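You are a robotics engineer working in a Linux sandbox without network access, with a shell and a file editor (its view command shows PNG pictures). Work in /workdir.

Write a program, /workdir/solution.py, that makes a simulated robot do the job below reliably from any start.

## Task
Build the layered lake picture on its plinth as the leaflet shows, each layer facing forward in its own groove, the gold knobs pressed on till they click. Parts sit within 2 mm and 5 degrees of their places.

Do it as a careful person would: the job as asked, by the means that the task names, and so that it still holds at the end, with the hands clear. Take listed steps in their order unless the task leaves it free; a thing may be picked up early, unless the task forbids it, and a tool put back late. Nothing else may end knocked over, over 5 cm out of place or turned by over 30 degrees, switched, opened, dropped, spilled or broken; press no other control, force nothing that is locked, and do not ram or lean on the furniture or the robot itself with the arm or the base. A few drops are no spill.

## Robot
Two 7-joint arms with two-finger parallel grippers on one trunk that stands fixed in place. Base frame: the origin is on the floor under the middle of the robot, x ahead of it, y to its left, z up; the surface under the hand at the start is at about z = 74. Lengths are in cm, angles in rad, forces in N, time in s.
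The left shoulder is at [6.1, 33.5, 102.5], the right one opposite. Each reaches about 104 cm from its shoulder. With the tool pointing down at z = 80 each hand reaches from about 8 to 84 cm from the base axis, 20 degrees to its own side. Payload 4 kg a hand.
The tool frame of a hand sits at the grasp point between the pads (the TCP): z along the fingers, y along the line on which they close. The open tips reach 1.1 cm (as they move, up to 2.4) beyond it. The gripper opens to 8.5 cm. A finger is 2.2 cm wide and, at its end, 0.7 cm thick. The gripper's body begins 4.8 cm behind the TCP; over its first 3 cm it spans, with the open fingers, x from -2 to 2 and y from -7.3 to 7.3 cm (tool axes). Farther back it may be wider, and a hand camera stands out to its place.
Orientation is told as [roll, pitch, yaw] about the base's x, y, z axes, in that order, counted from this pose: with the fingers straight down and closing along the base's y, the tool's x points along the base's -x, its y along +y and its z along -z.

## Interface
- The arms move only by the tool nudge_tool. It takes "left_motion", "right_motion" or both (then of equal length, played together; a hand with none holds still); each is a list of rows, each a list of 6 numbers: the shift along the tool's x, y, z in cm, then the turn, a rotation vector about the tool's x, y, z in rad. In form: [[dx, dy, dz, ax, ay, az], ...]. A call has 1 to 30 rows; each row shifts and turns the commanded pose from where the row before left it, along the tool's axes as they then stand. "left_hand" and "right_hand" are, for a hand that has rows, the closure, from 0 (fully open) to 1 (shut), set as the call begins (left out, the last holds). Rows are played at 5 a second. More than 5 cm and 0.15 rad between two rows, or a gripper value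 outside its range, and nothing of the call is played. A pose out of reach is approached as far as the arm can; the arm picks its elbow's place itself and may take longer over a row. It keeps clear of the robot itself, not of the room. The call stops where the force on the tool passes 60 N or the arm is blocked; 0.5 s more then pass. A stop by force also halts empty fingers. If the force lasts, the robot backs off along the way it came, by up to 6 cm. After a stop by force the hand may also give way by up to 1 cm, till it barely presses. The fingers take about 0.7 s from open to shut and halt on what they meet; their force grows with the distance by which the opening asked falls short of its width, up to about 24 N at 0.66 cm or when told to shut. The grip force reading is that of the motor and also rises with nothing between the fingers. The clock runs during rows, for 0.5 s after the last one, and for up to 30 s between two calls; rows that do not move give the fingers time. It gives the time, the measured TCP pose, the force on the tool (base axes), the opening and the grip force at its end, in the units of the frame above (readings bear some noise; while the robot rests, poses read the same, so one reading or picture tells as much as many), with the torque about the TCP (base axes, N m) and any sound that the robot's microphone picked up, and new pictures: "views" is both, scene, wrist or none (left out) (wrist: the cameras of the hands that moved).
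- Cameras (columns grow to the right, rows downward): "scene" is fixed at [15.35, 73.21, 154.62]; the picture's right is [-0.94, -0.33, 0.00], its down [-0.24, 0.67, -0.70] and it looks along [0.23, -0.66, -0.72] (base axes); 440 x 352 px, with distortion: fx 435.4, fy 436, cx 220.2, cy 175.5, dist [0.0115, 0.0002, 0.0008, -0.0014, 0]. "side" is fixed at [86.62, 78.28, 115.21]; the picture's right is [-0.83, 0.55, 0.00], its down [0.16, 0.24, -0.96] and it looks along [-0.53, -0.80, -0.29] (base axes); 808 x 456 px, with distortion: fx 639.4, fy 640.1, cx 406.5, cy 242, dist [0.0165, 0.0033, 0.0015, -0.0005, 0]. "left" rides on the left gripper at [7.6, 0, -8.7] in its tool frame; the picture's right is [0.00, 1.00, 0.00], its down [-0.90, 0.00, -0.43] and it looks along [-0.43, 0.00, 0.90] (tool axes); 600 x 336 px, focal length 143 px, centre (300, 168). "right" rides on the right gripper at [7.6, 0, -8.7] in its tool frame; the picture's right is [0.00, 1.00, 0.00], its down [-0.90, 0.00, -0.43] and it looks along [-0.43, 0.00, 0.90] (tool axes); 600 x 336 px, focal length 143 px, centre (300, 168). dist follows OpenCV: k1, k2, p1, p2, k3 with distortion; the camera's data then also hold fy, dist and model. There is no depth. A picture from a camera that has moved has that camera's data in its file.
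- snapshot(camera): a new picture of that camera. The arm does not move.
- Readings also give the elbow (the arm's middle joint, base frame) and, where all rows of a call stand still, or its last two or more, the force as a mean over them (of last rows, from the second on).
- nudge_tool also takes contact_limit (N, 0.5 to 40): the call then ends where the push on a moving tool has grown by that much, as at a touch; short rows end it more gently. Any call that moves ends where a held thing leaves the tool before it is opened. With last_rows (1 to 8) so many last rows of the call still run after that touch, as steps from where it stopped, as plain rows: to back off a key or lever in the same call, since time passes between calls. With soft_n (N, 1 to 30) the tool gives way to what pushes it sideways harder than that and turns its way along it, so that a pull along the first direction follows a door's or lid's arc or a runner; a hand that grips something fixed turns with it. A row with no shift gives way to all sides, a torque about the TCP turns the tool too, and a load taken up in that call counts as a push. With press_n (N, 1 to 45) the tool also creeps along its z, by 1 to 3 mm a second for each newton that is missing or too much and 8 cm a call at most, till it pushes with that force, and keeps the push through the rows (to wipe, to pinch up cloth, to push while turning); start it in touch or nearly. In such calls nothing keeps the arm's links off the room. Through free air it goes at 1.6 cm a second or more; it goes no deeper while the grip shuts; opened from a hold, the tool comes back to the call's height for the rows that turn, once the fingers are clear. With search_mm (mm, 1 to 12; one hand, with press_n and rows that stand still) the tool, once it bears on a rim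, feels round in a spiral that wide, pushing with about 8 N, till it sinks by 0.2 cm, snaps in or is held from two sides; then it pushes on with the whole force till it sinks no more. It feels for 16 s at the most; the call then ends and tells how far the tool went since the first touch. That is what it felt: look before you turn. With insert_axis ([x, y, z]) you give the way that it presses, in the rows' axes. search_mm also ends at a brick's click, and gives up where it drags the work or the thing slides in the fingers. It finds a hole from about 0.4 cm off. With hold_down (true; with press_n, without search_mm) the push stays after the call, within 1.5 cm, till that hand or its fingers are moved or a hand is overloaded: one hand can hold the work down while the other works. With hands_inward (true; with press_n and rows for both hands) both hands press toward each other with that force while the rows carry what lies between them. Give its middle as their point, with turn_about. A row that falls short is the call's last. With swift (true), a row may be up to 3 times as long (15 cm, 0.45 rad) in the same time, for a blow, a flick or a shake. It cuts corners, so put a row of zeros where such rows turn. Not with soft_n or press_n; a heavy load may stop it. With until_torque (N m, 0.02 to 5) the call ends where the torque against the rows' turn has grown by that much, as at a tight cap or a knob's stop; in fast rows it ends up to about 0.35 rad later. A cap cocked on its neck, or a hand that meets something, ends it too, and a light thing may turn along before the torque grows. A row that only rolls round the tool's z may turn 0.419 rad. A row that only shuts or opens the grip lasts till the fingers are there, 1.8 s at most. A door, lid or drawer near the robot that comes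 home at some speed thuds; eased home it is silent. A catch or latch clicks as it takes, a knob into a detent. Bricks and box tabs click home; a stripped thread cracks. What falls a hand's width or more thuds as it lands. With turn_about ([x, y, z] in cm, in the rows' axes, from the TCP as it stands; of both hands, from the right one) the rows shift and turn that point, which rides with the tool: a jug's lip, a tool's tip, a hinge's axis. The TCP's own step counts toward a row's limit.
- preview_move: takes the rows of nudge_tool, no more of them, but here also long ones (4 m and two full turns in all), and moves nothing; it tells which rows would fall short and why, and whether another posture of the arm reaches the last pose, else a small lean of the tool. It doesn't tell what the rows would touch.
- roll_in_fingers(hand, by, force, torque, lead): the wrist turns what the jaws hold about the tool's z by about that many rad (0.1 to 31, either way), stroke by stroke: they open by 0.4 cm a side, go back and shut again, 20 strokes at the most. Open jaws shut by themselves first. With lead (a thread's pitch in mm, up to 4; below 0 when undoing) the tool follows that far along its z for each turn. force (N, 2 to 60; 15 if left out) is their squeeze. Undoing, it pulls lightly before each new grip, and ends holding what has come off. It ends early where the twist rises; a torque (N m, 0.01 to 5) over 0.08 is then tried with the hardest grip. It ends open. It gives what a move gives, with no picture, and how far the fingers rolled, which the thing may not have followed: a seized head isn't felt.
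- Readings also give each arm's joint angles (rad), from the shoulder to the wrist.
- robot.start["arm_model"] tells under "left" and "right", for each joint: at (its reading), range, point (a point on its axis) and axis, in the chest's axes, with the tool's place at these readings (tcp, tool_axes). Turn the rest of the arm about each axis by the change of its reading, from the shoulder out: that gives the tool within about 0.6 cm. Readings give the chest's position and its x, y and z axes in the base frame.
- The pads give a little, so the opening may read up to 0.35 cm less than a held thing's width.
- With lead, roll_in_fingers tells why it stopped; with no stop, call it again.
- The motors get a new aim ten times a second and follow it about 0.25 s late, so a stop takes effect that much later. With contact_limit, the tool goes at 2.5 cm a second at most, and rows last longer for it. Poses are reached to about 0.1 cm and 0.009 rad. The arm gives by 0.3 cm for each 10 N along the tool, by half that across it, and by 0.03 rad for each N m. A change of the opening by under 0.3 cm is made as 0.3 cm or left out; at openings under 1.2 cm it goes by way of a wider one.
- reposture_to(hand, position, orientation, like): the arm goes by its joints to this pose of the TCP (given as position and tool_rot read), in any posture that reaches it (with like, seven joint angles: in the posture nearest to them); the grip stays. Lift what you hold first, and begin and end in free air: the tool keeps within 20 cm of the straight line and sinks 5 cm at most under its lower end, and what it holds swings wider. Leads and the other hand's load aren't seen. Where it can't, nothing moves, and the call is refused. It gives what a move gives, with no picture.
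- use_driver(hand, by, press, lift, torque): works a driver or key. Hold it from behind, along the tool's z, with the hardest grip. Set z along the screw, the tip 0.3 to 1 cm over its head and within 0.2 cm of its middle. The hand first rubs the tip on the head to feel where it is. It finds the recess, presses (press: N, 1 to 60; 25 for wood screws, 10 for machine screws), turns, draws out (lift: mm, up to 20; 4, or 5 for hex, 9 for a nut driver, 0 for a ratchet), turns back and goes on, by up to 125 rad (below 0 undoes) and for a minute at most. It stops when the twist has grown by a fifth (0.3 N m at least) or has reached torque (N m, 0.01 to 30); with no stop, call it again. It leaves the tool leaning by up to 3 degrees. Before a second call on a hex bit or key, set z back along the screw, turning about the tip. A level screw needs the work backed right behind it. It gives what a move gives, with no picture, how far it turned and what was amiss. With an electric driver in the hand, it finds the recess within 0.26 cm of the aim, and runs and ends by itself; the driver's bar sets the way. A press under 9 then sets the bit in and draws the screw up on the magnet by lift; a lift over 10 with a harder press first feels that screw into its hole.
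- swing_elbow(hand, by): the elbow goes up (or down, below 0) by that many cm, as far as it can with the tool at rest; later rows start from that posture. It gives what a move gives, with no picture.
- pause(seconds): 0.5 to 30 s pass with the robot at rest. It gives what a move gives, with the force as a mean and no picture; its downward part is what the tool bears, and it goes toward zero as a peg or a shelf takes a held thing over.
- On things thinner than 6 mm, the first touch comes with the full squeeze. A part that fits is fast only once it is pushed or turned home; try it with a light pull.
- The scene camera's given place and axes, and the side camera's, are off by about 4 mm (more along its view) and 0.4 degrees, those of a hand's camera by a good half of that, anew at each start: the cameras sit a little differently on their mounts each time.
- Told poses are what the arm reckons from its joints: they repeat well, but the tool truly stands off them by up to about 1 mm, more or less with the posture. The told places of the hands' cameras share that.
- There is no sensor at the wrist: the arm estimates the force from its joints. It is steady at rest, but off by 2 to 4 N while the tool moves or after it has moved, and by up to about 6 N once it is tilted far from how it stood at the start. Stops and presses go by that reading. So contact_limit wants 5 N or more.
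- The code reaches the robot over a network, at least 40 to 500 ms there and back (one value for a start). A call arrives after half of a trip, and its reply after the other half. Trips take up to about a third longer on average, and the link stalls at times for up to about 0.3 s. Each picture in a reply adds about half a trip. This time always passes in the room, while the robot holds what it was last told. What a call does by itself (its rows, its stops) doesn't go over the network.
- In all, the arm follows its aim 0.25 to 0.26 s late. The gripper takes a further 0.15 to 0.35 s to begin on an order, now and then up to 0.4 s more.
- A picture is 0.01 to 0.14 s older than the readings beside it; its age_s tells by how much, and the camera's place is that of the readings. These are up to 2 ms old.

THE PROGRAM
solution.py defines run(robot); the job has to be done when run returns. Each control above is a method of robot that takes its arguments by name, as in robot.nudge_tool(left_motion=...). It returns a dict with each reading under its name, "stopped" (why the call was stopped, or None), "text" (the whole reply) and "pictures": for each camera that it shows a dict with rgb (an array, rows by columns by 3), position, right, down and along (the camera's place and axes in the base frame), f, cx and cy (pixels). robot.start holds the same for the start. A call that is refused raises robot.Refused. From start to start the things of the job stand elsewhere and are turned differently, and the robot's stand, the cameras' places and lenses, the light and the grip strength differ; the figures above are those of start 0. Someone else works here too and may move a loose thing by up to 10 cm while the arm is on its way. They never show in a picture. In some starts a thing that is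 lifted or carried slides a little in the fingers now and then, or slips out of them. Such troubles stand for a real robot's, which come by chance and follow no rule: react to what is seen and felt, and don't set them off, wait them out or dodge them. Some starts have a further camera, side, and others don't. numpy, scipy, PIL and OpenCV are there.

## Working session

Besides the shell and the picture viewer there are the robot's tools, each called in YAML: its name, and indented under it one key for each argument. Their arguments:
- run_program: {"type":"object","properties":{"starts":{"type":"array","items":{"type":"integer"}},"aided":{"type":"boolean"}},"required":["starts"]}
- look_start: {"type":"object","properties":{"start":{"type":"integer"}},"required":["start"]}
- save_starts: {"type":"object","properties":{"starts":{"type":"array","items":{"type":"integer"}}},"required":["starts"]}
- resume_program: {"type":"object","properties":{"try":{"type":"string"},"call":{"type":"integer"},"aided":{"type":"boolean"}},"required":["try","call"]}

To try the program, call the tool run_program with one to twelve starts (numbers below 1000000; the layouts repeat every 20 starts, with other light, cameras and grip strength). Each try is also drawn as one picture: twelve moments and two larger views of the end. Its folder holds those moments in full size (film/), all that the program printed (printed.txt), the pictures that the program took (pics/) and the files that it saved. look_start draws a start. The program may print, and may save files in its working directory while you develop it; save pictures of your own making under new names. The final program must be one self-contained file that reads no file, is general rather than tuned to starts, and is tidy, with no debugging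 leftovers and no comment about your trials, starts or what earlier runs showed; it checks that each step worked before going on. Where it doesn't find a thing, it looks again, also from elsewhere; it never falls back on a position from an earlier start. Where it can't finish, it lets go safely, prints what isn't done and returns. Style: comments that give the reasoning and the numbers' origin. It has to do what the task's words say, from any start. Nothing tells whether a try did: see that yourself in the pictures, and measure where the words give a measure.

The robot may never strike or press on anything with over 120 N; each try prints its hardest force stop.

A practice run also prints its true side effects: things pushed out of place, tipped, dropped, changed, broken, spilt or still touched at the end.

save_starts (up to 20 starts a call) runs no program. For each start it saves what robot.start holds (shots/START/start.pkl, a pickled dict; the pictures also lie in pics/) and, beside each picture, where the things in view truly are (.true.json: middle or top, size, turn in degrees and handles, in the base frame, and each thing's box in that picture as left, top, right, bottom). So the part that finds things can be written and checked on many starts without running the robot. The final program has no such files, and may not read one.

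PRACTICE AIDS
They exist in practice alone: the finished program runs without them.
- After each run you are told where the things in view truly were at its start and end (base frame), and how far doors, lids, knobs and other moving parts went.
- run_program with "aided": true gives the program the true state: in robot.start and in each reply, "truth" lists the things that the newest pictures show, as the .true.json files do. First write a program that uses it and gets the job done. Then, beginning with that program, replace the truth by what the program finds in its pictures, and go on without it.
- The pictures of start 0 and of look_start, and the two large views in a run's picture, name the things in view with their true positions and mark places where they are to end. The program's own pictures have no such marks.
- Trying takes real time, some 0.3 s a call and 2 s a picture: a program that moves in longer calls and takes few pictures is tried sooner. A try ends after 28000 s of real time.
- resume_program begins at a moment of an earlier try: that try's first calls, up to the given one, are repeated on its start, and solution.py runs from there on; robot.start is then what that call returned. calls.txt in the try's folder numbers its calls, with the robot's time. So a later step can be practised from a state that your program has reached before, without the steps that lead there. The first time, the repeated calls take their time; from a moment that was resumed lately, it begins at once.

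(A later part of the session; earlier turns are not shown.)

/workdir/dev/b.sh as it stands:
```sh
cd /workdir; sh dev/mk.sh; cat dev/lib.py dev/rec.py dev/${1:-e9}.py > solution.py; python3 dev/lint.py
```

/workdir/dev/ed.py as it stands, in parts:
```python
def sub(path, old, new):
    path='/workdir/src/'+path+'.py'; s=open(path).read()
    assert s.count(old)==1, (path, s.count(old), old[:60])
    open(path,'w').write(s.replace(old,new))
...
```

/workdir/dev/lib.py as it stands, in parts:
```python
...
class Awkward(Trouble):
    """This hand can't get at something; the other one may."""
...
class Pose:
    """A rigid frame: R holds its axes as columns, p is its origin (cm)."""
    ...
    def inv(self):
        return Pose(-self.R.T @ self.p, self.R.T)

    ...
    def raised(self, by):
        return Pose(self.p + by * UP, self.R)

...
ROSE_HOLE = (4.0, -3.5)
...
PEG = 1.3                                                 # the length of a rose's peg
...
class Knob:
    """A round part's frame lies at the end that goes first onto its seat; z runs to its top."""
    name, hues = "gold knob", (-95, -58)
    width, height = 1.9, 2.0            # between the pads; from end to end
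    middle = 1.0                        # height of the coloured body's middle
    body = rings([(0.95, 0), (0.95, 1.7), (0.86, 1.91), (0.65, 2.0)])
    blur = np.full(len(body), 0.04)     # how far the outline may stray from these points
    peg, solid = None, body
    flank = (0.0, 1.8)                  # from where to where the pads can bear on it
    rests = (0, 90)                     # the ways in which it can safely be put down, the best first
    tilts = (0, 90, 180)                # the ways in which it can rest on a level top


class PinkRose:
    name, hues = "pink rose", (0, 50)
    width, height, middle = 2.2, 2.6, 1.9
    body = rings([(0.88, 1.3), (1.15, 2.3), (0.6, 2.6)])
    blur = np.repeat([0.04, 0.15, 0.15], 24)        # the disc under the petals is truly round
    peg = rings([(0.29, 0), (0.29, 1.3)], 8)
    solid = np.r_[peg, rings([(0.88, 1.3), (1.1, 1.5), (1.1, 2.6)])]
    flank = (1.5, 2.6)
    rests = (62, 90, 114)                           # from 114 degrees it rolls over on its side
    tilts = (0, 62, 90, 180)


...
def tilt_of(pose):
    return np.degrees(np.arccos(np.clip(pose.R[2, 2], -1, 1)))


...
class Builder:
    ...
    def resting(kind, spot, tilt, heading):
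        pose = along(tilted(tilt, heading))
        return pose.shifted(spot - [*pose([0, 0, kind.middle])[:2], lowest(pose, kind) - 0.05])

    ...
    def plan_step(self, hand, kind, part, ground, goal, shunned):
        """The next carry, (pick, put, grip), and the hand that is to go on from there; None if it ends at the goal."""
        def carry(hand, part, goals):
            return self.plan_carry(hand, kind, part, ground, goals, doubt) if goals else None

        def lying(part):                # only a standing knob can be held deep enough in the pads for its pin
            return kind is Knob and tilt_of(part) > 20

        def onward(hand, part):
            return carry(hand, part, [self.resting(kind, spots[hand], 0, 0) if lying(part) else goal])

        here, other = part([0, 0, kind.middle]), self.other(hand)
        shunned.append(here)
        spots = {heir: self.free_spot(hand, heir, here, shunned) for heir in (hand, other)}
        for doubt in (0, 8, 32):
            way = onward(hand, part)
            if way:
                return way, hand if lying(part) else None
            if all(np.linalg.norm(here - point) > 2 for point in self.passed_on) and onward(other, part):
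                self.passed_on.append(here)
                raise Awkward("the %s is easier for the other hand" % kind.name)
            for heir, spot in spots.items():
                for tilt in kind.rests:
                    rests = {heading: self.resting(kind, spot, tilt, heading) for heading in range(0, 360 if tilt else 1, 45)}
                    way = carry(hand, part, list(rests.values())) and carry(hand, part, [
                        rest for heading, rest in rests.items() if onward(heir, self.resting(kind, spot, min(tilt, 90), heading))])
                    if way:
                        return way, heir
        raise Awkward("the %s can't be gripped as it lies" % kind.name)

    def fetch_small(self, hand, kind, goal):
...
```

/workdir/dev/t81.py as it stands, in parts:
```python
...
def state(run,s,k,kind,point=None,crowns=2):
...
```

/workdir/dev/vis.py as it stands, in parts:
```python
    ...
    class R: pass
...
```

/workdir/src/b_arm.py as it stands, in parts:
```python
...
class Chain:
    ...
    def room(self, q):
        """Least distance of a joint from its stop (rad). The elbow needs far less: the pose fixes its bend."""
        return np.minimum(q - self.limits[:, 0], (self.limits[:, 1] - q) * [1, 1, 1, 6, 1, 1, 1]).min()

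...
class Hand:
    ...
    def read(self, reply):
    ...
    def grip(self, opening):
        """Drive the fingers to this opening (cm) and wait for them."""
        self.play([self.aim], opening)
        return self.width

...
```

```bash
cd /workdir; cat src/c_view.py src/d_models.py
```

```text
# ---------------------------------------------------------------- pictures

# The hand camera's nominal place on the tool (from the robot's description).
MOUNT = Pose([7.56, 0.0, -8.73], np.array([[0, 1, 0], [-0.9025, 0, -0.4307], [-0.4307, 0, 0.9025]]).T)


def finger_reach(opening):
    """How far the tips stand beyond the TCP; they move on an arc as they shut."""
    return 2.4 - 1.3 * (max(opening, 0.0) / 8.5) ** 2.6


class Box:
    """A box given by its frame and its lower and upper corner in that frame."""

    def __init__(self, pose, low, high):
        self.pose, self.low, self.high = pose, np.array(low, float), np.array(high, float)

    def hides(self, eye, points, grow=0.0):
        """Whether the box, grown all round, lies between the eye above and each point under its top."""
        back = self.pose.inv
        a = back(eye)
        ray = back(points) - a
        ray[np.abs(ray) < 1e-9] = 1e-9
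        t0, t1 = (self.low - grow - a) / ray, (self.high + grow - a) / ray
        enter, leave = np.minimum(t0, t1).max(1), np.maximum(t0, t1).min(1)
        top = self.pose((self.low + self.high) / 2)[2] + np.abs(self.pose.R[2]) @ (self.high - self.low) / 2
        return (enter < leave) & (enter < 1) & (leave > 0) & (points[:, 2] < top - 0.15)

    def distance(self, points):
        local = self.pose.inv(points)
        return np.linalg.norm(np.maximum(0, np.maximum(self.low - local, local - self.high)), axis=1)


class View:
    """A hand camera's picture. fix is the camera's true frame within the told one."""

    def __init__(self, picture, fix, opening):
        axes = np.array([picture["right"], picture["down"], picture["along"]], float).T
        self.told = Pose(picture["position"], Rotation.from_matrix(axes).as_matrix())
        self.camera = self.told * fix
        self.tool = self.told * MOUNT.inv
        self.opening = opening
        self.f = float(picture["f"])
        self.centre = np.array([picture["cx"] - 0.5, picture["cy"] - 0.5])   # as array indices
        self.rgb = np.asarray(picture["rgb"], np.float32)
        if picture.get("dist") is not None:
            (cx, cy), fy = self.centre, picture.get("fy", self.f)
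            self.rgb = cv2.undistort(self.rgb, np.array([[self.f, 0, cx], [0, fy, cy], [0, 0, 1]]),
                                     np.array(picture["dist"], float), None,
                                     np.array([[self.f, 0, cx], [0, self.f, cy], [0, 0, 1]]))

    def pixels(self, points, camera=None):
        local = (camera or self.camera).inv(points)
        return self.f * local[..., :2] / np.maximum(local[..., 2:], 0.1) + self.centre

    def rays(self, pixels):
        plane = (np.asarray(pixels, float) - self.centre) / self.f
        return np.concatenate([plane, np.ones_like(plane[..., :1])], -1) @ self.camera.R.T

    def on_level(self, pixels, z):
        rays = self.rays(pixels)
        return self.camera.p + rays * (z - self.camera.p[2]) / rays[..., 2:]

    def sample(self, pixels, image=None):
        pixels = np.asarray(pixels, np.float32)
        grid = pixels.reshape(pixels.shape[0], -1, 2)
        image = self.rgb if image is None else image
        out = cv2.remap(image, grid, None, cv2.INTER_LINEAR, borderMode=cv2.BORDER_REPLICATE)
        return out.reshape(pixels.shape[:-1] + image.shape[2:])

    def inside(self, pixels, margin=3):
        height, width = self.rgb.shape[:2]
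        return (pixels > margin).all(-1) & (pixels < [width - 1 - margin, height - 1 - margin]).all(-1)

    def shows(self, points, boxes=(), grow=0.25):
        """Whether points are in the picture, and hidden neither by the gripper nor by boxes."""
        half, tip = self.opening / 2, finger_reach(self.opening)
        gripper = [Box(self.tool, [-2, -4.5, -12], [2, 4.5, -5.9])]
        for hand in (self.tool, self.tool * flat(0, 0, 0, np.pi)):      # each finger, and the links behind it
            gripper += [Box(hand, [-1.1, half, -3], [1.1, half + 1.3, tip]),
                        Box(hand, [-1.3, half, -12], [1.3, 7.3, tip - 4.2])]
        seen = self.inside(self.pixels(points))
        for box in [*gripper, *boxes]:
            seen &= ~box.hides(self.camera.p, points, grow)
        return seen


def woodness(rgb):
    """Red over green, which shade hardly changes: wood 0.16, board 0.02, table -0.03."""
    return (rgb[..., 0] - rgb[..., 1]) / (rgb[..., 0] + rgb[..., 1] + 12)


def lightness(rgb):
    return np.log(rgb.sum(-1) + 20)


def any_change(rgb):
    return np.log(rgb + 10)


def ink(rgb):
    """High for what is dyed or dark, low for the white board."""
    return (rgb.max(-1) - 2 * rgb.min(-1)) / 100


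class Edges:
    """Points on a part's edges, each with the edge's direction and the way out of the part.

    cue maps colours to a number that falls by at least drop from inside to outside,
    or to three numbers of which one changes by that much.
    """

    def __init__(self, points, along, out, cue, drop):
        self.points = np.asarray(points, float).reshape(-1, 3)
        self.along = np.broadcast_to(along, self.points.shape)
        self.out = np.broadcast_to(out, self.points.shape)
        self.cue, self.drop = cue, drop

    def placed(self, pose):
        return Edges(pose(self.points), self.along @ pose.R.T, self.out @ pose.R.T, self.cue, self.drop)

    def only(self, keep):
        return Edges(self.points[keep], self.along[keep], self.out[keep], self.cue, self.drop)


def segment(a, b, out, cue, drop, spacing=0.35):
    a, b = np.array(a, float), np.array(b, float)
    n = max(2, int(round(np.linalg.norm(b - a) / spacing)) + 1)
    return Edges(np.linspace(a, b, n), unit(b - a), np.array(out, float), cue, drop)


def circle(centre, radius, cue, drop, n=16):
    """A level circle; a negative radius makes it a hole."""
    angle = np.arange(n) * 2 * np.pi / n
    out = np.c_[np.cos(angle), np.sin(angle), np.zeros(n)]
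    return Edges(np.array(centre) + abs(radius) * out, np.cross(UP, out), np.sign(radius) * out, cue, drop)


def measure(view, pose, edges, reach, boxes=()):
    """Find the edges near where the pose puts them.

    Returns the model points found, their picture normals, how far along these they lie,
    and how many were looked for.
    """
    world = pose(edges.points)
    at = view.pixels(world)
    keep = view.shows(world, boxes)
    if not keep.any():
        return np.zeros((0, 3)), np.zeros((0, 2)), np.zeros(0), 0
    world, at = world[keep], at[keep]
    along = view.pixels(world + 0.01 * edges.along[keep] @ pose.R.T) - at
    along /= np.linalg.norm(along, axis=1, keepdims=True) + 1e-12
    normal = along[:, ::-1] * [1, -1]
    outward = view.pixels(world + 0.01 * edges.out[keep] @ pose.R.T) - at
    normal *= np.sign((normal * outward).sum(1, keepdims=True))
    steps = np.arange(-reach - 2.5, reach + 2.51, 0.5)
    line = at[:, None] + steps[:, None] * normal[:, None]
    profile = sum(view.sample(line + k * along[:, None]) for k in (-0.7, 0, 0.7)) / 3
    cue = edges.cue(profile)
    fall = cue[:, 3:-7] + cue[:, 2:-8] - cue[:, 7:-3] - cue[:, 8:-2]
    if fall.ndim == 3:
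        fall = np.abs(fall).max(2)
    best = np.argmax(fall * (1 - 0.3 * (steps[5:-5] / reach) ** 2), 1)
    rows = np.arange(len(best))
    good = fall[rows, best] / 2 > edges.drop
    # Below a pixel: unmix each colour into the inner and the outer one. The shares need not add up to 1,
    # as the ground darkens toward a part; the fourth channel only holds them near it where the hues are alike.
    window = profile[rows[:, None], best[:, None] + np.arange(1, 10)]
    window = np.concatenate([window, np.full(window.shape[:2] + (1,), 15.0)], -1)
    sides = np.stack([window[:, :2].mean(1), window[:, -2:].mean(1)], 1)
    mix = 1 - (window @ np.linalg.pinv(sides))[..., 0]
    centre = steps[best + 5]
    offset = centre + 1.75 - 0.5 * mix[:, 1:-1].sum(1)
    good &= np.abs(offset - centre) < 1.3
    return edges.points[keep][good], normal[good], ((at * normal).sum(1) + offset)[good], int(keep.sum())


class Fit:
    """Moves a model's numbers x till its edges lie on those in the pictures.

    place(x) gives a (camera, part) pose for each view; edges(view, part) gives the edges to seek.
    spread is how far each number is expected to be from its first guess; boxes(view) gives what is in the way.
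    """

    def __init__(self, views, place, edges, guess, spread, reaches=(6, 3, 1.5), boxes=None):
        guess, spread = np.array(guess, float), np.array(spread, float)
        x = guess.copy()
        for reach in reaches:
            found, self.sought = [], 0
            for view, (camera, part) in zip(views, place(x)):
                seen_as = view.camera * camera.inv * part
                parts = [measure(view, seen_as, e, reach, boxes(view) if boxes else ()) for e in edges(view, seen_as)]
                found.append([np.concatenate([p[i] for p in parts]) for i in range(3)])
                self.sought += sum(p[3] for p in parts)

            def misses(x):
                return np.concatenate([(view.pixels(part(points), camera) * normal).sum(1) - target
                                       for view, (camera, part), (points, normal, target)
                                       in zip(views, place(x), found)])

            miss = misses(x)
            J = np.stack([(misses(x + d) - miss) * 1e3 for d in np.diag(spread) * 1e-3], 1)
            step = np.zeros(len(x))
            # Outliers lose their say step by step; 0.5 px is an edge point's worth.
            for scale in reach * np.array([1.0, 0.6, 0.4, 0.3, 0.3]):
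                weight = 1 / (1 + ((miss + J @ step) / scale) ** 2) ** 2 / 0.5 ** 2
                normal_matrix = J.T @ (J * weight[:, None]) + np.eye(len(x))
                step = -np.linalg.solve(normal_matrix, J.T @ (weight * miss) + (x - guess) / spread)
            x = x + step * spread
        self.x, self.miss, self.found = x, misses(x), found
        self.error = np.sqrt(np.diag(np.linalg.inv(normal_matrix))) * spread
        self.count = int((np.abs(self.miss) < 0.8).sum())
        self.share = self.count / max(self.sought, 1)


# ---------------------------------------------------------------- the kit

PLINTH = (9.0, 5.4, 2.4)        # half length, half depth, height; its frame lies in its top
SLOT = (6.95, 1.4)
ROSE_HOLE = (4.0, -3.5)


def slab_edges(view, pose, half, height, cue, drop, way=1, corner=0.7, feet=True):
    """The outline of a slab, or with way = -1 of a window in it.

    Each side of the outline is a top edge, or the foot of a wall that is in sight.
    """
    eye, edges = pose.inv(view.camera.p), []
    for axis in (0, 1):
        for sign in (-1, 1):
            out, along = sign * np.eye(3)[axis], np.eye(3)[1 - axis] * (half[1 - axis] - corner)
            wall = way * (eye @ out - half[axis]) * height / (eye[2] + height) * view.f / eye[2]
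            # A wall under 3 px wide blurs into its top edge.
            if wall < 0.5 or (wall > 3 if feet else wall < 1.5):
                middle = out * half[axis] - UP * height * (wall > 3)
                edges.append(segment(middle - along, middle + along, way * out, cue, drop))
    return edges


def plinth_edges(view, pose):
    """The outline, and the rims of the dark slots and holes."""
    edges = slab_edges(view, pose, PLINTH[:2], PLINTH[2], woodness, 0.04)
    for sign in (-1, 1):
        x, y = sign * SLOT[0], SLOT[1]
        edges.append(circle([sign * ROSE_HOLE[0], ROSE_HOLE[1], 0], -0.32, any_change, 0.2, 8))
        for k in (-1, 1):
            edges.append(segment([x + k * 0.44, y - 1.6, 0], [x + k * 0.44, y + 1.6, 0], [-k, 0, 0], lightness, 0.2, 0.6))
            edges.append(segment([x - 0.15, y + k * 2.03, 0], [x + 0.15, y + k * 2.03, 0], [0, -k, 0], lightness, 0.2))
    return edges


# A side's frame lies where its tenon leaves the panel; x is the way that its grooves face.
PANEL = (0.435, 2.97, 9.8)      # half thickness, half width, height
RIB, TENON, PIN, PIN_RADIUS = 0.52, 1.4, 1.8, 0.4
SIDE_BOX = ([-PANEL[0], -PANEL[1], 0], [PANEL[0] + RIB, PANEL[1], PANEL[2]])


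def lack_of_red(rgb):
    return -np.log(rgb[..., 0] + 10)


def side_edges(view, pose):
    """The outline of the teal panel. Ribs cover its inner face, so that never counts as teal."""
    t, w, h = PANEL
    eye = pose.inv(view.camera.p)
    back, near = eye[0] < -t, np.sign(eye[1])
    end = abs(eye[1]) > w + 0.5

    def edge(a, b, out, spacing=0.35):
        return segment(a, b, out, lack_of_red, 0.15, spacing)

    edges = [edge([-t + 0.2, -near * w, h], [t - 0.2, -near * w, h], [0, -near, 0], 0.15)]
    if end:
        edges += [edge([t, near * w, 0.4], [t, near * w, h - 0.4], [1, 0, 0]),
                  edge([-t + 0.2, near * w, 0], [t - 0.2, near * w, 0], [0, 0, -1], 0.1),
                  segment([-t + 0.2, near * w, h], [t - 0.2, near * w, h], UP, any_change, 0.12, 0.1)]
    if back:
        edges += [edge([-t, -w + 0.3, 0], [-t, w - 0.3, 0], [0, 0, -1]),
                  edge([-t, -near * w, 0.4], [-t, -near * w, h - 0.4], [0, -near, 0])]
    else:
        edges += [edge([-t, sign * 1.2, h], [-t, sign * (w - 0.2), h], [-1, 0, 0]) for sign in (-1, 1)]
        if end:
            edges.append(edge([-t, near * w, 0.4], [-t, near * w, h - 0.4], [-1, 0, 0]))
    return edges


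def held_side_edges(view, pose):
    """The edges that cross a side in the hand: its foot and its top, on the face under the camera."""
    t, w, h = PANEL
    eye = pose.inv(view.camera.p)
    if abs(eye[1]) > w:
        a, b = np.array([[0.2 - t, w, 0], [t - 0.2, w, 0]]) * [1, np.sign(eye[1]), 1]
    else:
        a, b = np.array([[-t, 1.0, 0], [-t, 1.6, 0]])
    edges = [segment(a, b, -UP, lack_of_red, 0.15, 0.1), segment(a + h * UP, b + h * UP, UP, any_change, 0.12, 0.1)]
    return edges if abs(eye[1]) > w or eye[0] < 0 else edges[1:]       # the ribs hide the inner face


def top_edges(view, pose):
    """What shows of a standing side from above: the teal top's outline and the pin's far rim."""
    t, w, h = PANEL
    eye = pose.inv(view.camera.p)
    rim = circle([0, 0, h + PIN], PIN_RADIUS, woodness, 0.06, 16)
    edges = [rim.only(rim.out @ eye < 1.5)]
    for sign in (-1, 1):
        if eye[0] > -t - 0.3:
            edges.append(segment([-t, sign * 1.5, h], [-t, sign * (w - 0.2), h], [-1, 0, 0], lack_of_red, 0.15, 0.2))
        if sign * eye[1] < w + 0.3:
            edges.append(segment([0.2 - t, sign * w, h], [t - 0.2, sign * w, h], [0, sign, 0], lack_of_red, 0.15, 0.08))
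    return edges


# A layer's frame lies in the middle of its lower edge; its front faces -y, as the plinth's does.
LAYER = (6.45, 0.15, 9.6)       # half width, half thickness, height
LAYER_BOX = ([-LAYER[0], -LAYER[1], 0], LAYER)
GROOVE_PITCH = 0.8


def layer_edges(view, pose):
    """The outline of a layer seen edge-on from above, where it stands out beyond the rack's rails."""
    w, t, h = LAYER
    eye = pose.inv(view.camera.p)
    edges = []
    for end in (-1, 1):
        edges.append(segment([end * w, -0.06, h], [end * w, 0.06, h], [end, 0, 0], ink, 0.2, 0.03))
        for face in (-1, 1):
            inner = [end * w, face * t, 2.5] if face * eye[1] > t else [end * 4.3, face * t, h]
            edges.append(segment(inner, [end * (w - 0.2), face * t, h - 0.05], [0, face, 0], ink, 0.2,
                                 np.linalg.norm(np.subtract(inner, [end * w, 0, h])) / 7))
    return edges


def layer_corner(view, pose):
    """Of a layer in the hand, the lower corner under the camera ends the outline."""
    end = np.sign(pose.inv(view.camera.p)[0])
    return [segment([end * LAYER[0], -0.04, 0], [end * LAYER[0], 0.04, 0], [end, 0, 0], ink, 0.15, 0.02)]


RACK_PITCH = 3.8
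RAILS = ([-5.05, -0.85, 0], [5.05, 0.85, 1.2])      # the pair that makes a slot


def leaning(way):
    """A layer that was brushed leans by 0.1 rad to the front (1) or the back (-1) of its slot."""
    return Pose(R=turn([0.1 * way, 0, 0]))


PLATE = (8.2, 2.8, 0.7)         # half length, half width, thickness; its frame lies in its top
WINDOW = (5.6, 2.05)
PLATE_BOX = ([-PLATE[0], -PLATE[1], -PLATE[2]], [PLATE[0], PLATE[1], 0])


def plate_edges(view, pose, cue=woodness, drop=0.04, feet=True):
    return (slab_edges(view, pose, PLATE[:2], PLATE[2], cue, drop, 1, 0.5, feet)
            + slab_edges(view, pose, WINDOW, PLATE[2], cue, drop, -1, 0.5, feet))


def held_plate_edges(view, pose):
    """In the hand the plate may be seen against other wood."""
    return plate_edges(view, pose, any_change, 0.1) + [circle([s * SLOT[0], 0, 0], -0.44, any_change, 0.15) for s in (-1, 1)]


def fitted_plate_edges(view, pose):
    """On the frame the feet of the plate's walls are lost against the layers, so only top edges count."""
    return plate_edges(view, pose, any_change, 0.12, False)
```

```bash
cd /workdir; cat src/e_plan.py; ls dev | tr '\n' ' '; cat dev/ed.py dev/n.sh dev/lint.py; cat dev/t81.py
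```

```text
# ---------------------------------------------------------------- the table from above

TABLE = 74.0                    # its height, from the robot's description
BOARD = (14.0, 12.5, 0.8)       # half sizes and thickness of the two white boards
CELL = 0.3
GRID = np.stack(np.meshgrid(np.arange(10, 85, CELL), np.arange(-66, 54, CELL), indexing="ij"), -1)


def level(z):
    return np.concatenate([GRID, np.full(GRID.shape[:2] + (1,), float(z))], -1)


def footprint(pose, half_x, half_y):
    local = (GRID - pose.p[:2]) @ pose.R[:2, :2]
    return (np.abs(local) < [half_x, half_y]).all(-1)


def near(point, radius):
    return np.linalg.norm(GRID - point[:2], axis=-1) < radius


def plan(view, image, z):
    """A picture's values as they would lie on a level plane; nan where that isn't in sight."""
    pixels = view.pixels(level(z))
    tips = view.pixels(view.tool([1.1, 0, 2.7]))[1]
    values = view.sample(pixels, np.asarray(image, np.float32))
    values[~view.inside(pixels) | (pixels[..., 1] > tips)] = np.nan
    return values


def tint(rgb):
    """Log red over green, log blue over green, log green: light only shifts the last."""
    logs = np.log(np.asarray(rgb, np.float32) + 4)
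    return np.stack([logs[..., 0] - logs[..., 1], logs[..., 2] - logs[..., 1], logs[..., 1]], -1)


def table_tint(view):
    """The table's tint: the greener of the two big pale surfaces, table and boards."""
    seen = plan(view, tint(cv2.blur(view.rgb, (3, 3))), TABLE)[GRID[..., 0] > 20]
    seen = seen[(np.abs(seen[:, :2]) < 0.3).all(1) & (seen[:, 2] > 4.2)]
    if len(seen) < 1000:
        raise Trouble("the table isn't in sight")
    return np.median(seen[seen[:, 0] < np.percentile(seen[:, 0], 15) + 0.04], 0)


class Colours:
    """What a picture's pixels are made of, judged against the table's tint."""

    def __init__(self, rgb, table):
        self.base, self.tint = table, tint(rgb) - table
        self.red, self.blue, self.light = np.moveaxis(self.tint, -1, 0)
        self.glare = rgb[..., 1] > 228          # only a sunlit board is this bright; it loses its tint
        self.strength = np.hypot(self.red - 0.06, self.blue + 0.02)
        self.hue = np.degrees(np.arctan2(self.blue + 0.02, self.red - 0.06))

    def dyed(self, low, high, strength):
        return ((self.hue - low) % 360 < high - low) & (self.strength > strength)

    @property
    def plain(self):                # bare table or board, in light or in shade
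        return (self.strength < 0.15) & (self.light > -0.8)

    @property
    def table(self):
        return self.plain & (self.red < 0.04) & ~self.glare

    @property
    def wood(self):
        return self.dyed(-60, -25, 0.19)

    @property
    def teal(self):
        return (self.red < -0.05) & (np.abs(self.blue) < 0.25) & ((self.light < -0.15) | (self.blue - self.red > 0.2))


def search(score, inner, outer, yaws=np.arange(0, 180, 3), within=None):
    """The level pose at which a shape fits a score map best, and how well (1 at most).

    inner and outer are rectangles (x, y, half x, half y). The score should be 1 in the
    inner ones and -1 in what the outer ones add to them.
    """
    score = np.nan_to_num(score).astype(np.float32)
    size = int(max(np.hypot(abs(x) + a, abs(y) + b) for x, y, a, b in outer) / CELL) + 1
    steps = np.arange(-size, size + 1) * CELL
    offsets = np.stack(np.meshgrid(steps, steps, indexing="ij"), -1)
    within = np.ones(score.shape, bool) if within is None else within
    rows, columns = np.nonzero(within)
    crop = tuple(slice(max(0, i.min() - size), i.max() + size + 1) for i in (rows, columns))
    best = (-np.inf,)
    for yaw in np.radians(yaws):
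        local = offsets @ about_z(yaw)[:2, :2]

        def cover(rectangles):
            return np.max([np.clip((r[2:] - np.abs(local - r[:2])) / CELL + 0.5, 0, 1).prod(-1)
                           for r in np.array(rectangles)], 0)

        core = cover(inner)
        rim = np.maximum(cover(outer) - core, 0)
        kernel = (core / core.sum() - rim / rim.sum()) / 2
        fit = cv2.filter2D(score[crop], -1, kernel.astype(np.float32), borderType=cv2.BORDER_CONSTANT)
        fit[~within[crop]] = -1
        at = np.unravel_index(fit.argmax(), fit.shape)
        if fit[at] > best[0]:
            best = (float(fit[at]), GRID[crop][at], yaw)
    return flat(*best[1], TABLE, best[2]), best[0]


def agreed(maps):
    """The least of several maps, each counting only where it shows something."""
    return np.fmin.reduce(maps)


def find_plinth(views, near_to=None):
    """The plinth by its wooden top; which way it faces is left open."""
    score = agreed([plan(v, v.colours.wood * 1.0 - v.colours.plain, TABLE + PLINTH[2]) for v in views])
    pose, fit = search(score, [(0, 0, *PLINTH[:2])], [(0, 0, PLINTH[0] + 1.8, PLINTH[1] + 1.8)],
                       within=None if near_to is None else near(near_to, 14))
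    return pose.raised(PLINTH[2]), fit


def find_board(views, within):
    """A white board, with its long sides' axis as x. What stands on it counts for nothing."""
    score = agreed([plan(v, v.colours.plain * 1.0 - 2 * v.colours.table, TABLE + BOARD[2]) for v in views])
    pose, fit = search(score, [(0, 0, *BOARD[:2])], [(0, 0, BOARD[0] + 1.5, BOARD[1] + 1.5)], within=within)
    return pose.raised(BOARD[2]), fit


def find_sides(views, within):
    """Sides standing in their holders: a teal top, either side of the pin, over a dark column."""
    top = TABLE + PLINTH[2] + PANEL[2]
    maps = [np.nan_to_num(plan(v, ndimage.binary_dilation(v.colours.teal), top - 0.1)) for v in views]
    maps += [plan(v, ~v.colours.plain | (v.colours.light < -0.25), top - down) for v in views for down in (4, 8)]
    score, found = 2 * agreed(maps) - 1, []
    within = within & ndimage.binary_dilation(score > 0, iterations=8)
    while within.any() and len(found) < 2:
        pose, fit = search(score, [(0, s * 1.9, PANEL[0], 1.1) for s in (-1, 1)],
                           [(0, s * 2.5, PANEL[0] + 1.2, 1.7) for s in (-1, 1)], np.arange(0, 180, 3), within)
        if fit < 0.35:
            break
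        within &= ~near(pose.p, 5)
        pose = pose.raised(PLINTH[2])
        # The grooves are on the side where the ribs' wood shows beside the teal.
        ribs = np.array([[0.8, y, PANEL[2] - 0.1] for y in np.arange(-2.8, 2.9, 0.2) if abs(y) > 1])
        ways = [pose, pose * flat(0, 0, 0, np.pi)]
        reds = [sum(v.sample(v.pixels(way(ribs)), v.colours.red).mean() for v in views) for way in ways]
        note("  side", pose.p, "%.2f" % fit, np.array(reds))
        found.append(ways[int(np.argmax(reds))])
    return found


def find_plate(views, away):
    """The top plate by its wooden frame round a plain window."""
    score = agreed([plan(v, v.colours.wood * 1.0 - v.colours.plain, TABLE + 2.0) for v in views])
    (x, y, _), (a, b) = PLATE, WINDOW
    bars = [(0, s * (y + b) / 2, x, (y - b) / 2) for s in (-1, 1)]
    bars += [(s * (x + a) / 2, 0, (x - a) / 2, y) for s in (-1, 1)]
    return search(score, bars, [(0, 0, x + 1.2, y + 1.2)], within=~away)


def find_rack(views, slots, board):
    """The rack by the top edges of the layers that still stand in these slots (-3 to 3)."""
    top = TABLE + BOARD[2] + LAYER[2]
    score = 2 * agreed([plan(v, ~v.colours.plain, top - 0.1) for v in views]) - 1
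    # The layers stand along the board's short sides, their fronts toward the robot.
    yaw = np.degrees(board.yaw + np.pi / 2) % 180 - 180
    pose, fit = search(score, [(0, RACK_PITCH * k, LAYER[0], 0.25) for k in slots],
                       [(0, RACK_PITCH * k, LAYER[0] + 1.5, 1.3) for k in slots],
                       yaw + np.arange(-6, 6.1, 1.5), near(board.p, 1.8))
    return pose.raised(BOARD[2]), fit


def layer_tint(views, pose):
    """The tint of a layer's top bar, from the views that see it from aside."""
    samples = []
    for view in views:
        eye = pose.inv(view.camera.p)
        bar = pose([[x, np.sign(eye[1]) * LAYER[1], LAYER[2] - 0.45] for x in np.arange(-6, 6.1, 0.5)])
        seen = view.shows(bar)
        if seen.sum() > 8:
            samples.append((abs(eye[1]) / eye[2], np.median(view.sample(view.pixels(bar[seen]), view.colours.tint), 0)))
    if not samples:
        raise Trouble("a layer isn't in sight")
    return max(samples, key=lambda sample: sample[0])[1]
b.sh base.py drops.pkl drops2.pkl e1.py e10.py e11.py e12.py e13.py e14.py e15.py e16.py e17.py e2.py e3.py e4.py e5.py e6.py e7.py e8.py e9.py ed.py fall.py kin.py lay.py lib.py lint.py mk.sh mont.py n.sh rec.py rect.py res.py sides.pkl slides.py small.pkl t1.py t10.py t11.py t12.py t13.py t14.py t15.py t16.py t17.py t18.py t19.py t2.py t20.py t21.py t22.py t23.py t24.py t25.py t26.py t27.py t28.py t29.py t3.py t30.py t31.py t32.py t33.py t34.py t35.py t36.py t37.py t38.py t39.py t4.py t40.py t41.py t42.py t43.py t44.py t45.py t46.py t47.py t48.py t49.py t5.py t50.py t51.py t52.py t53.py t54.py t6.py t60.py t61.py t62.py t63.py t64.py t65.py t66.py t67.py t7.py t70.py t71.py t72.py t73.py t74.py t75.py t76.py t77.py t78.py t79.py t8.py t80.py t81.py t82.py t83.py t84.py t85.py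 t86.py t87.py t88.py t9.py vis.py which.txt def sub(path, old, new):
    path='/workdir/src/'+path+'.py'; s=open(path).read()
    assert s.count(old)==1, (path, s.count(old), old[:60])
    open(path,'w').write(s.replace(old,new))
def between(path, a, b, new):
    path='/workdir/src/'+path+'.py'; s=open(path).read(); i=s.index(a); j=s.index(b,i) if b else len(s)
    open(path,'w').write(s[:i]+new+s[j:])
# n.sh run pattern [lines]: notes from the first match on
sed -n "/$2/,\$p" /workdir/runs/$1/notes.txt | grep -v "as much as was asked *$" | grep -v "^  miss" | cut -c1-${4:-190} | head -${3:-60}
import ast,builtins,symtable,sys,re
f=sys.argv[1] if len(sys.argv)>1 else 'solution.py'; src=open(f).read(); tree=ast.parse(src)
top=symtable.symtable(src,f,'exec'); known={s.get_name() for s in top.get_symbols() if s.is_assigned() or s.is_imported() or s.is_namespace()}|set(dir(builtins))
def walk(t):
    for s in t.get_symbols():
        if s.is_referenced() and s.is_global() and s.get_name() not in known: print('UNDEFINED',s.get_name(),'in',t.get_name(),t.get_lineno())
    for c in t.get_children(): walk(c)
def kids(t):
    for c in t.get_children(): yield c; yield from kids(c)
walk(top)
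stored={n.attr for n in ast.walk(tree) if isinstance(n,ast.Attribute) and isinstance(n.ctx,ast.Store)}
defs={n.name for n in ast.walk(tree) if isinstance(n,(ast.FunctionDef,ast.ClassDef))}
cls={t.id for c in ast.walk(tree) if isinstance(c,ast.ClassDef) for a in c.body if isinstance(a,ast.Assign) for x in a.targets for t in ast.walk(x) if isinstance(t,ast.Name)}
loads=[n for n in ast.walk(tree) if isinstance(n,ast.Attribute) and isinstance(n.ctx,ast.Load)]
for n in loads:
    if isinstance(n.value,ast.Name) and n.value.id in('self','hand','kind','view','outline','Knob') and n.attr not in stored|defs|cls: print('NO ATTRIBUTE',n.value.id,n.attr,n.lineno)
used={n.attr for n in loads}|{n.id for n in ast.walk(tree) if isinstance(n,ast.Name) and isinstance(n.ctx,ast.Load)}
print('never used:',sorted(x for x in (defs|stored|cls|(known-set(dir(builtins))))-used if not x.startswith('__')))
# argument counts of calls to own functions and methods
sig={}
for c in ast.walk(tree):
    if isinstance(c,(ast.Module,ast.ClassDef)):
        for d in c.body:
            if isinstance(d,ast.FunctionDef):
                k=isinstance(c,ast.ClassDef) and not any(getattr(x,'id','')=='staticmethod' for x in d.decorator_list)
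                a=d.args; n=len(a.args)-k; sig.setdefault(d.name,[]).append((n-len(a.defaults),99 if a.vararg else n))
for n in ast.walk(tree):
    if isinstance(n,ast.Call) and not any(isinstance(a,ast.Starred) for a in n.args):
        name=n.func.id if isinstance(n.func,ast.Name) else n.func.attr if isinstance(n.func,ast.Attribute) and getattr(n.func.value,'id','')!='np' else None
        if name in sig and name!='inv' and not any(lo<=len(n.args)+len(n.keywords) and len(n.args)<=hi for lo,hi in sig[name]): print('ARGS',name,n.lineno)

for d in ast.walk(tree):
    if isinstance(d,ast.FunctionDef):
        st={n.id for n in ast.walk(d) if isinstance(n,ast.Name) and isinstance(n.ctx,ast.Store)}|{a.arg for a in d.args.args}
        ld={n.id for n in ast.walk(d) if isinstance(n,ast.Name) and isinstance(n.ctx,ast.Load)}
        if st-ld-{'_','self'}: print('unused in',d.name,st-ld-{'_','self'})
exec(open('/workdir/dev/vis.py').read())
def state(run,s,k,kind,point=None,crowns=2):
    L=load('runs/%s_start%d'%(run,s),k+1); b=scene(s,L,k)
    b.rack_pose=b.rack_board*flat(0,0,0,np.pi/2); b.right.chain.wall=b.board.p[1]-WALL
    b.crowns=[(Pose([g*SLOT[0],SLOT[1],PANEL[2]+PLATE[2]]),2.0) for g in (-1,1)][:crowns]
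    side=L[k]['side']; hand=getattr(b,side); hand.q=L[k]['q']; hand.table=L[k]['v'].colours.base
    b.overview=[e['v'] for e in L if 'locate' in e['tag'] and 'look_down' in e['tag']][-1]
    views=[]
    for e in L[::-1]:
        if 'close_looks' not in e['tag']: break
        views.insert(0,e['v'])
    views=views[-3:]
    point=np.array(point); outl=[Outline(v,point,kind,hand.table) for v in views]; pose,cost,lead=pose_small(outl,kind,point)
    gap = LEVELS - lowest(pose, kind); gap = gap[np.abs(gap).argmin()]; pose = pose.raised(gap * (-0.2 < gap < 0.45))
    return b,hand,pose,Ground(views+[b.overview],pose(kind.solid*[1.25,1.25,1])),L
def why(b,hand,kind,goal):
    boxes=b.obstacles(); out={}
    for lean in np.radians([0,15,22.5,30,37.5,45,-15,-22.5,-30,-37.5,-45]):
        grips=round_grips(kind,lean); grip=grips[len(grips)//3][1]; row=''
        for yaw in np.radians(np.arange(0,360,20)):
            tool=goal*flat(0,0,0,yaw)*grip
            ceiling=min(map(hand.chain.ceiling,[tool,b.lookout(hand,kind,tool)])); rise=ceiling-max(tool.p[2],TOP)
            d=[box.distance(tool(BODY)).min() for box in boxes]; f=max(clearance((goal*flat(0,0,0,yaw)*g)(finger_points(kind.width,kind.width+1.2)),boxes) for _,g in grips)
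            row+='%3s'%('r' if rise<=5 else str(int(np.argmin(d))) if min(d)<0.7 else 's' if not self_clear(tool) else 'q' if hand.chain.posture(tool.raised(2),margin=.25) is None else 'f' if f<0.12 else '+')
        print(hand.side,'%4.0f'%np.degrees(lean),row)
if __name__=='__main__':
    b,hand,pose,ground,L=state('031',201,75,GreenRose,[40,-28.8,76.3])
    goal=(b.plinth*Pose([ROSE_HOLE[0],ROSE_HOLE[1],-PEG])).raised(.55); print(goal.p,b.leaflet_x)
    for h in (b.right,b.left): why(b,h,GreenRose,goal)
```

```bash
cd /workdir; ls runs | tail -14 | tr '\n' ' '; echo; for s in 205 313; do echo == $s; grep -n "small\|!!\|way\|== set_rose" runs/031_start$s/notes.txt | tail -28 | cut -c1-170; done; cat dev/t82.py; cat dev/vis.py
```

```text
029_start15 030_start4 031_start200 031_start201 031_start205 031_start211 031_start214 031_start216 031_start22 031_start302 031_start306 031_start313 031_start315 031_start319 
== 205
198:== set_rose ['green rose', 1] right 309 t505
199:  small green rose 74 [ 31.52 -19.2   75.96] [0. 0. 1.] cost 1.22 lead 1.42
200:  way None [34.42  5.43 75.65] lean 22 pick 22 put 22 False [0.   0.   1.61]
205:!! set_rose the part slipped out of the right hand 323 
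206:== set_rose ['green rose', 1] right 325 t527
212:  small green rose 86 [29.98 -9.76 74.62] [0.88 0.   0.47] cost 1.20 lead 0.94
213:!! set_rose the green rose can't be gripped as it lies 346 
214:== set_rose ['green rose', 1] left 348 t564
215:  small green rose 90 [29.8  -9.89 74.93] [ 0.88 -0.05  0.47] cost 0.73 lead 1.61
216:!! set_rose the green rose can't be gripped as it lies 356 
217:== set_rose ['green rose', 1] right 358 t589
218:  small green rose 94 [29.88 -9.81 74.58] [0.88 0.   0.47] cost 1.26 lead 0.92
219:!! set_rose the green rose can't be gripped as it lies 365 
220:== set_rose ['green rose', 1] left 367 t608
223:  small green rose 98 [29.86 -9.83 74.87] [ 0.88 -0.09  0.47] cost 0.50 lead 1.84
224:!! set_rose the green rose can't be gripped as it lies 375 
225:== set_rose ['green rose', 1] right 377 t628
226:  small green rose 102 [30.   -9.83 74.82] [0.88 0.   0.47] cost 1.10 lead 1.00
227:!! set_rose the green rose can't be gripped as it lies 384 
228:== set_rose ['green rose', 1] left 386 t649
229:  small green rose 106 [29.91 -9.9  74.83] [ 0.88 -0.05  0.47] cost 0.52 lead 1.70
230:!! set_rose the green rose can't be gripped as it lies 393 
231:== set_rose ['green rose', 1] right 395 t668
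232:  small green rose 110 [29.93 -9.81 74.69] [ 0.88 -0.05  0.47] cost 1.06 lead 1.07
233:!! set_rose the green rose can't be gripped as it lies 402 
234:== set_rose ['green rose', 1] left 404 t687
235:  small green rose 114 [29.97 -9.86 74.87] [ 0.88 -0.05  0.47] cost 0.70 lead 1.58
236:!! set_rose the green rose can't be gripped as it lies 411 
== 313
190:  way None [50.69  7.03 86.9 ] lean 0 pick 0 put 0 False [0.   0.   1.62]
209:== set_rose ['green rose', 1] right 349 t596
210:  small green rose 89 [ 41.23 -19.21  75.78] [0. 0. 1.] cost 1.20 lead 1.15
211:  way None [45.95  3.93 75.65] lean 22 pick 23 put 22 False [0.   0.   1.61]
226:== set_rose ['pink rose', -1] right 377 t652
227:  small pink rose 94 [ 24.8  -17.73  74.63] [-0.87 -0.14  0.47] cost 0.33 lead 1.69
228:  way right [ 41.98 -14.1   75.12] lean 68 pick 6 put 6 True [0.   0.   1.46]
233:!! set_rose the part slipped out of the right hand 389 
234:== set_rose ['pink rose', -1] right 391 t682
237:!! set_rose no loose pink rose is to be seen 405 
238:== set_rose ['pink rose', -1] left 407 t702
240:  small pink rose 110 [41.81 16.73 75.3 ] [ 0.  0. -1.] cost 1.25 lead 1.30
241:!! set_rose the pink rose can't be gripped as it lies 420 
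242:== set_rose ['pink rose', -1] right 422 t730
244:!! set_rose no loose pink rose is to be seen 433 
245:== set_rose ['pink rose', -1] left 435 t751
246:  small pink rose 122 [41.8  16.74 75.26] [ 0.  0. -1.] cost 1.26 lead 1.32
247:!! set_rose the pink rose can't be gripped as it lies 446 
248:== set_rose ['pink rose', -1] right 448 t772
253:!! set_rose no loose pink rose is to be seen 462 
254:== set_rose ['pink rose', -1] left 464 t799
255:  small pink rose 134 [41.82 16.75 75.29] [ 0.  0. -1.] cost 1.30 lead 1.22
256:!! set_rose the pink rose can't be gripped as it lies 475 
257:== set_rose ['pink rose', -1] right 477 t822
259:!! set_rose no loose pink rose is to be seen 488 
260:== set_rose ['pink rose', -1] left 490 t846
262:  small pink rose 149 [41.81 16.73 75.3 ] [ 0. -0. -1.] cost 1.27 lead 1.26
263:!! set_rose the pink rose can't be gripped as it lies 507 
exec(open('/workdir/dev/t81.py').read().split("if __name__")[0])
b,hand,pose,ground,L=state('031',201,75,GreenRose,[40,-28.8,76.3])
kind=GreenRose; print(len(BODY))
b.left.table=hand.table
for dx,yaw in ((0,80),(3,90),(5,90),(-10,90),(-15,0)):
  b.plinth=flat(55.5+dx,1.6,76.4,np.radians(yaw)); b.leaflet_x=70+max(dx,0)
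  for sign in (1,-1):
    goal=(b.plinth*Pose([sign*ROSE_HOLE[0],ROSE_HOLE[1],-PEG])).raised(.55); boxes=b.obstacles()
    for h in (b.right,b.left):
        t=time.time(); w=b.plan_carry(h,kind,pose if h is b.right else Pose([40,8,74.8]),ground,[goal],8 if h is b.right else 1000)
        if w: pick,put,grip=w; tool=put*grip; print(dx,yaw,sign,h.side,'lean %.0f yaw %.0f room %.2f ceil %.1f %.1f'%(180-tilt_of(tool),np.degrees(tool.yaw),clearance(tool(BODY),boxes),h.chain.ceiling(tool),h.chain.ceiling(b.lookout(h,kind,tool))),grip.inv([0,0,2.05]),'%.1fs'%(time.time()-t))
        else: print(dx,yaw,sign,h.side,None)
exec(open('/workdir/dev/lib.py').read())
def note(*a): pass
import pickle,glob,json,sys,time
np.set_printoptions(suppress=True,precision=2,linewidth=220)
def truth(e,name): return [t for t in e['truth'] if t['name']==name]
def crop(v,c,hw,hh,s=6,gain=1.0,pts=(),gamma=1.0):
    x0,y0=int(c[0]-hw),int(c[1]-hh)
    M=np.array([[1/s,0,x0-.5+.5/s],[0,1/s,y0-.5+.5/s]])
    im=cv2.warpAffine(np.ascontiguousarray(v.rgb[:,:,::-1]),M,(2*hw*s,2*hh*s),flags=cv2.INTER_CUBIC|cv2.WARP_INVERSE_MAP)
    im=(np.clip(im*gain/255,0,1)**gamma*255).astype(np.uint8)
    for P,col in pts:
        for u in np.reshape(P,(-1,2)): cv2.circle(im,(int((u[0]-x0+.5)*s),int((u[1]-y0+.5)*s)),1,col,-1)
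    return im
def grid(ims,cols,f='v/a.png'):
    H=max(i.shape[0] for i in ims);W=max(i.shape[1] for i in ims)
    ims=[cv2.copyMakeBorder(i,0,H-i.shape[0],0,W-i.shape[1],0) for i in ims]
    while len(ims)%cols: ims.append(np.zeros_like(ims[0]))
    cv2.imwrite('/workdir/'+f,np.vstack([np.hstack(ims[r:r+cols]) for r in range(0,len(ims),cols)]))
def label(im,t):
    cv2.putText(im,str(t),(3,13),0,0.45,(0,255,255),1); return im
def foundpts(F,i,v,part,cam=None):
    P,n,t=F.found[i]; at=v.pixels(part(P),cam); return [(at,(0,255,0)),(at+n*(t-(at*n).sum(1))[:,None],(0,0,255))]
def load(path,n=None):
    L=pickle.load(open(path+'/log.pkl','rb'))[:n]; tables={}
    for i,e in enumerate(L):
        v=View(e['pic'],Pose(e['fp'],e['fR']),e['w'])
        if e['side'] not in tables: tables[e['side']]=table_tint(v)
        v.colours=Colours(v.rgb,tables[e['side']]); v.index=i; e['v']=v
    return L
def tpose(e,name,z=None,k=0):
    t=[t for t in e['truth'] if t['name']==name][k]; c=t['centre']
    return flat(c[0],c[1],c[2] if z is None else z,np.radians(t['yaw']))
def builder(s,nlayers=7,plate=False):
    class R: pass
    r=R(); r.start=pickle.load(open(f'/workdir/shots/{int(s)%20}/start.pkl','rb')); b=Builder(r)
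    for k in (-1,1):
        slot=flat(k*SLOT[0],SLOT[1],0,np.pi*(k>0)); b.built.append((slot,*SIDE_BOX)); b.marks.append((slot,top_edges))
    for k in range(nlayers): b.built.append((Pose([0,SLOT[1]+GROOVE_PITCH*(3-k),0]),*LAYER_BOX))
    if plate: seat=Pose([0,SLOT[1],PANEL[2]+PLATE[2]]); b.built.append((seat,*PLATE_BOX)); b.marks=[(seat,fitted_plate_edges)]
    return b
def scene(s,L,k,nl=7,plate=True):
    T={}
    for e in L[:k+1]:
        for u in e['truth'] or []: T[u['name']]=u
    b=builder(s,nl,plate); P=lambda n,z: flat(*T[n]['centre'][:2],z,np.radians(T[n]['yaw']))
    b.plinth,b.board,b.rack_board=P('picture plinth',76.4),P('picture frame board',74.8)*flat(0,0,0,np.pi/2),P('picture layer board',74.8)*flat(0,0,0,np.pi/2)
    b.leaflet_x=b.board.p[0]+16; b.T=T
    return b
```

```bash
cd /workdir; cat > /tmp/ed1.py <<'EOF'
exec(open('/workdir/dev/ed.py').read())
sub('f_small', """    rests = (0, 90)                     # the ways in which it can safely be put down, the best first
""", """    rests = ((0, 0), (90, 0))           # how it can safely be put down: its tilt, and how far it is left to drop
""")
sub('f_small', """    rests = (62, 90, 114)                           # from 114 degrees it rolls over on its side
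""", """    rests = ((62, 0), (90, 0), (90, 0.6), (102, 0.3))       # tilted further, it rolls back on its head
""")
sub('o_small', """                for tilt in kind.rests:
                    rests = {heading: self.resting(kind, spot, tilt, heading) for heading in range(0, 360 if tilt else 1, 45)}
                    way = carry(hand, part, list(rests.values())) and carry(hand, part, [
                        rest for heading, rest in rests.items() if onward(heir, self.resting(kind, spot, min(tilt, 90), heading))])
                    if way:
                        return way, heir
        raise Awkward("the %s can't be gripped as it lies" % kind.name)
""", """                for tilt, drop in kind.rests:
                    rests = {heading: self.resting(kind, spot, tilt, heading).raised(drop) for heading in headings(tilt)}
                    way = carry(hand, part, list(rests.values())) and carry(hand, part, [
                        rest for heading, rest in rests.items() if onward(heir, self.resting(kind, spot, min(tilt, 90), heading))])
                    if way:
                        return way, heir
        # Failing all that, it is brought as it lies to where there is more room.
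        way = carry(hand, part, [self.resting(kind, spots[hand], tilt_of(part), heading) for heading in headings(tilt_of(part))])
        if way:
            return way, hand
        raise Awkward("the %s can't be gripped as it lies" % kind.name)
""")
sub('o_small', """        def onward(hand, part):""", """        def headings(tilt):
            return range(0, 360 if 1 < tilt < 179 else 1, 45)

        def onward(hand, part):""")
EOF
python3 /tmp/ed1.py; sh dev/b.sh
cat > dev/t90.py <<'EOF'
exec(open('/workdir/dev/t81.py').read().split("if __name__")[0])
for s,k,kind,pt,sign,cr in ((205,86,GreenRose,[30,-9.8,75],1,2),(205,90,GreenRose,[30,-9.8,75],1,2),(313,110,PinkRose,[41.8,16.7,75],-1,2)):
    b,hand,pose,ground,L=state('031',s,k,kind,pt)
    b.left.table=b.right.table=hand.table
    goal=(b.plinth*Pose([sign*ROSE_HOLE[0],ROSE_HOLE[1],-PEG])).raised(.55)
    print(s,hand.side,'in plinth frame',b.plinth.inv(pose([0,0,kind.middle])),'axis',b.plinth.R.T@pose.R[:,2],'board',b.board.inv(pose([0,0,kind.middle])), b.plinth.p, np.degrees(b.plinth.yaw))
    t=time.time()
    try:
        (pick,put,grip),heir=b.plan_step(hand,kind,pose,ground,goal,[])
        print('  way',heir and heir.side,put.p,'tilt put %.0f lean %.0f pick %.0f put %.0f'%(tilt_of(put),180-tilt_of(grip),180-tilt_of(pick*grip),180-tilt_of(put*grip)),grip.inv([0,0,2.05]))
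    except Trouble as e: print('  ',e)
    print('  %.1fs'%(time.time()-t))
EOF
python3 dev/t90.py
```

```text
never used: ['TRUTH', 'os', 'run', 'truth']
unused in cue {'view'}
205 right in plinth frame [-9.88  4.01 -1.24] axis [-0.21 -0.86  0.47] board [-8.5  13.74  0.36] [32.   0.8 76.4] 104.0
   the green rose can't be gripped as it lies
  4.6s
205 left in plinth frame [-9.89  4.3  -1.24] axis [-0.21 -0.86  0.47] board [-8.78 13.66  0.36] [32.   0.8 76.4] 104.0
   the green rose can't be gripped as it lies
  4.4s
313 left in plinth frame [-5.3   6.34 -1.7 ] axis [ 0.  0. -1.] board [ 4.35 34.71 -0.1 ] [43.8  8.7 76.4] -25.999999999999996
   the pink rose can't be gripped as it lies
  20.6s
```

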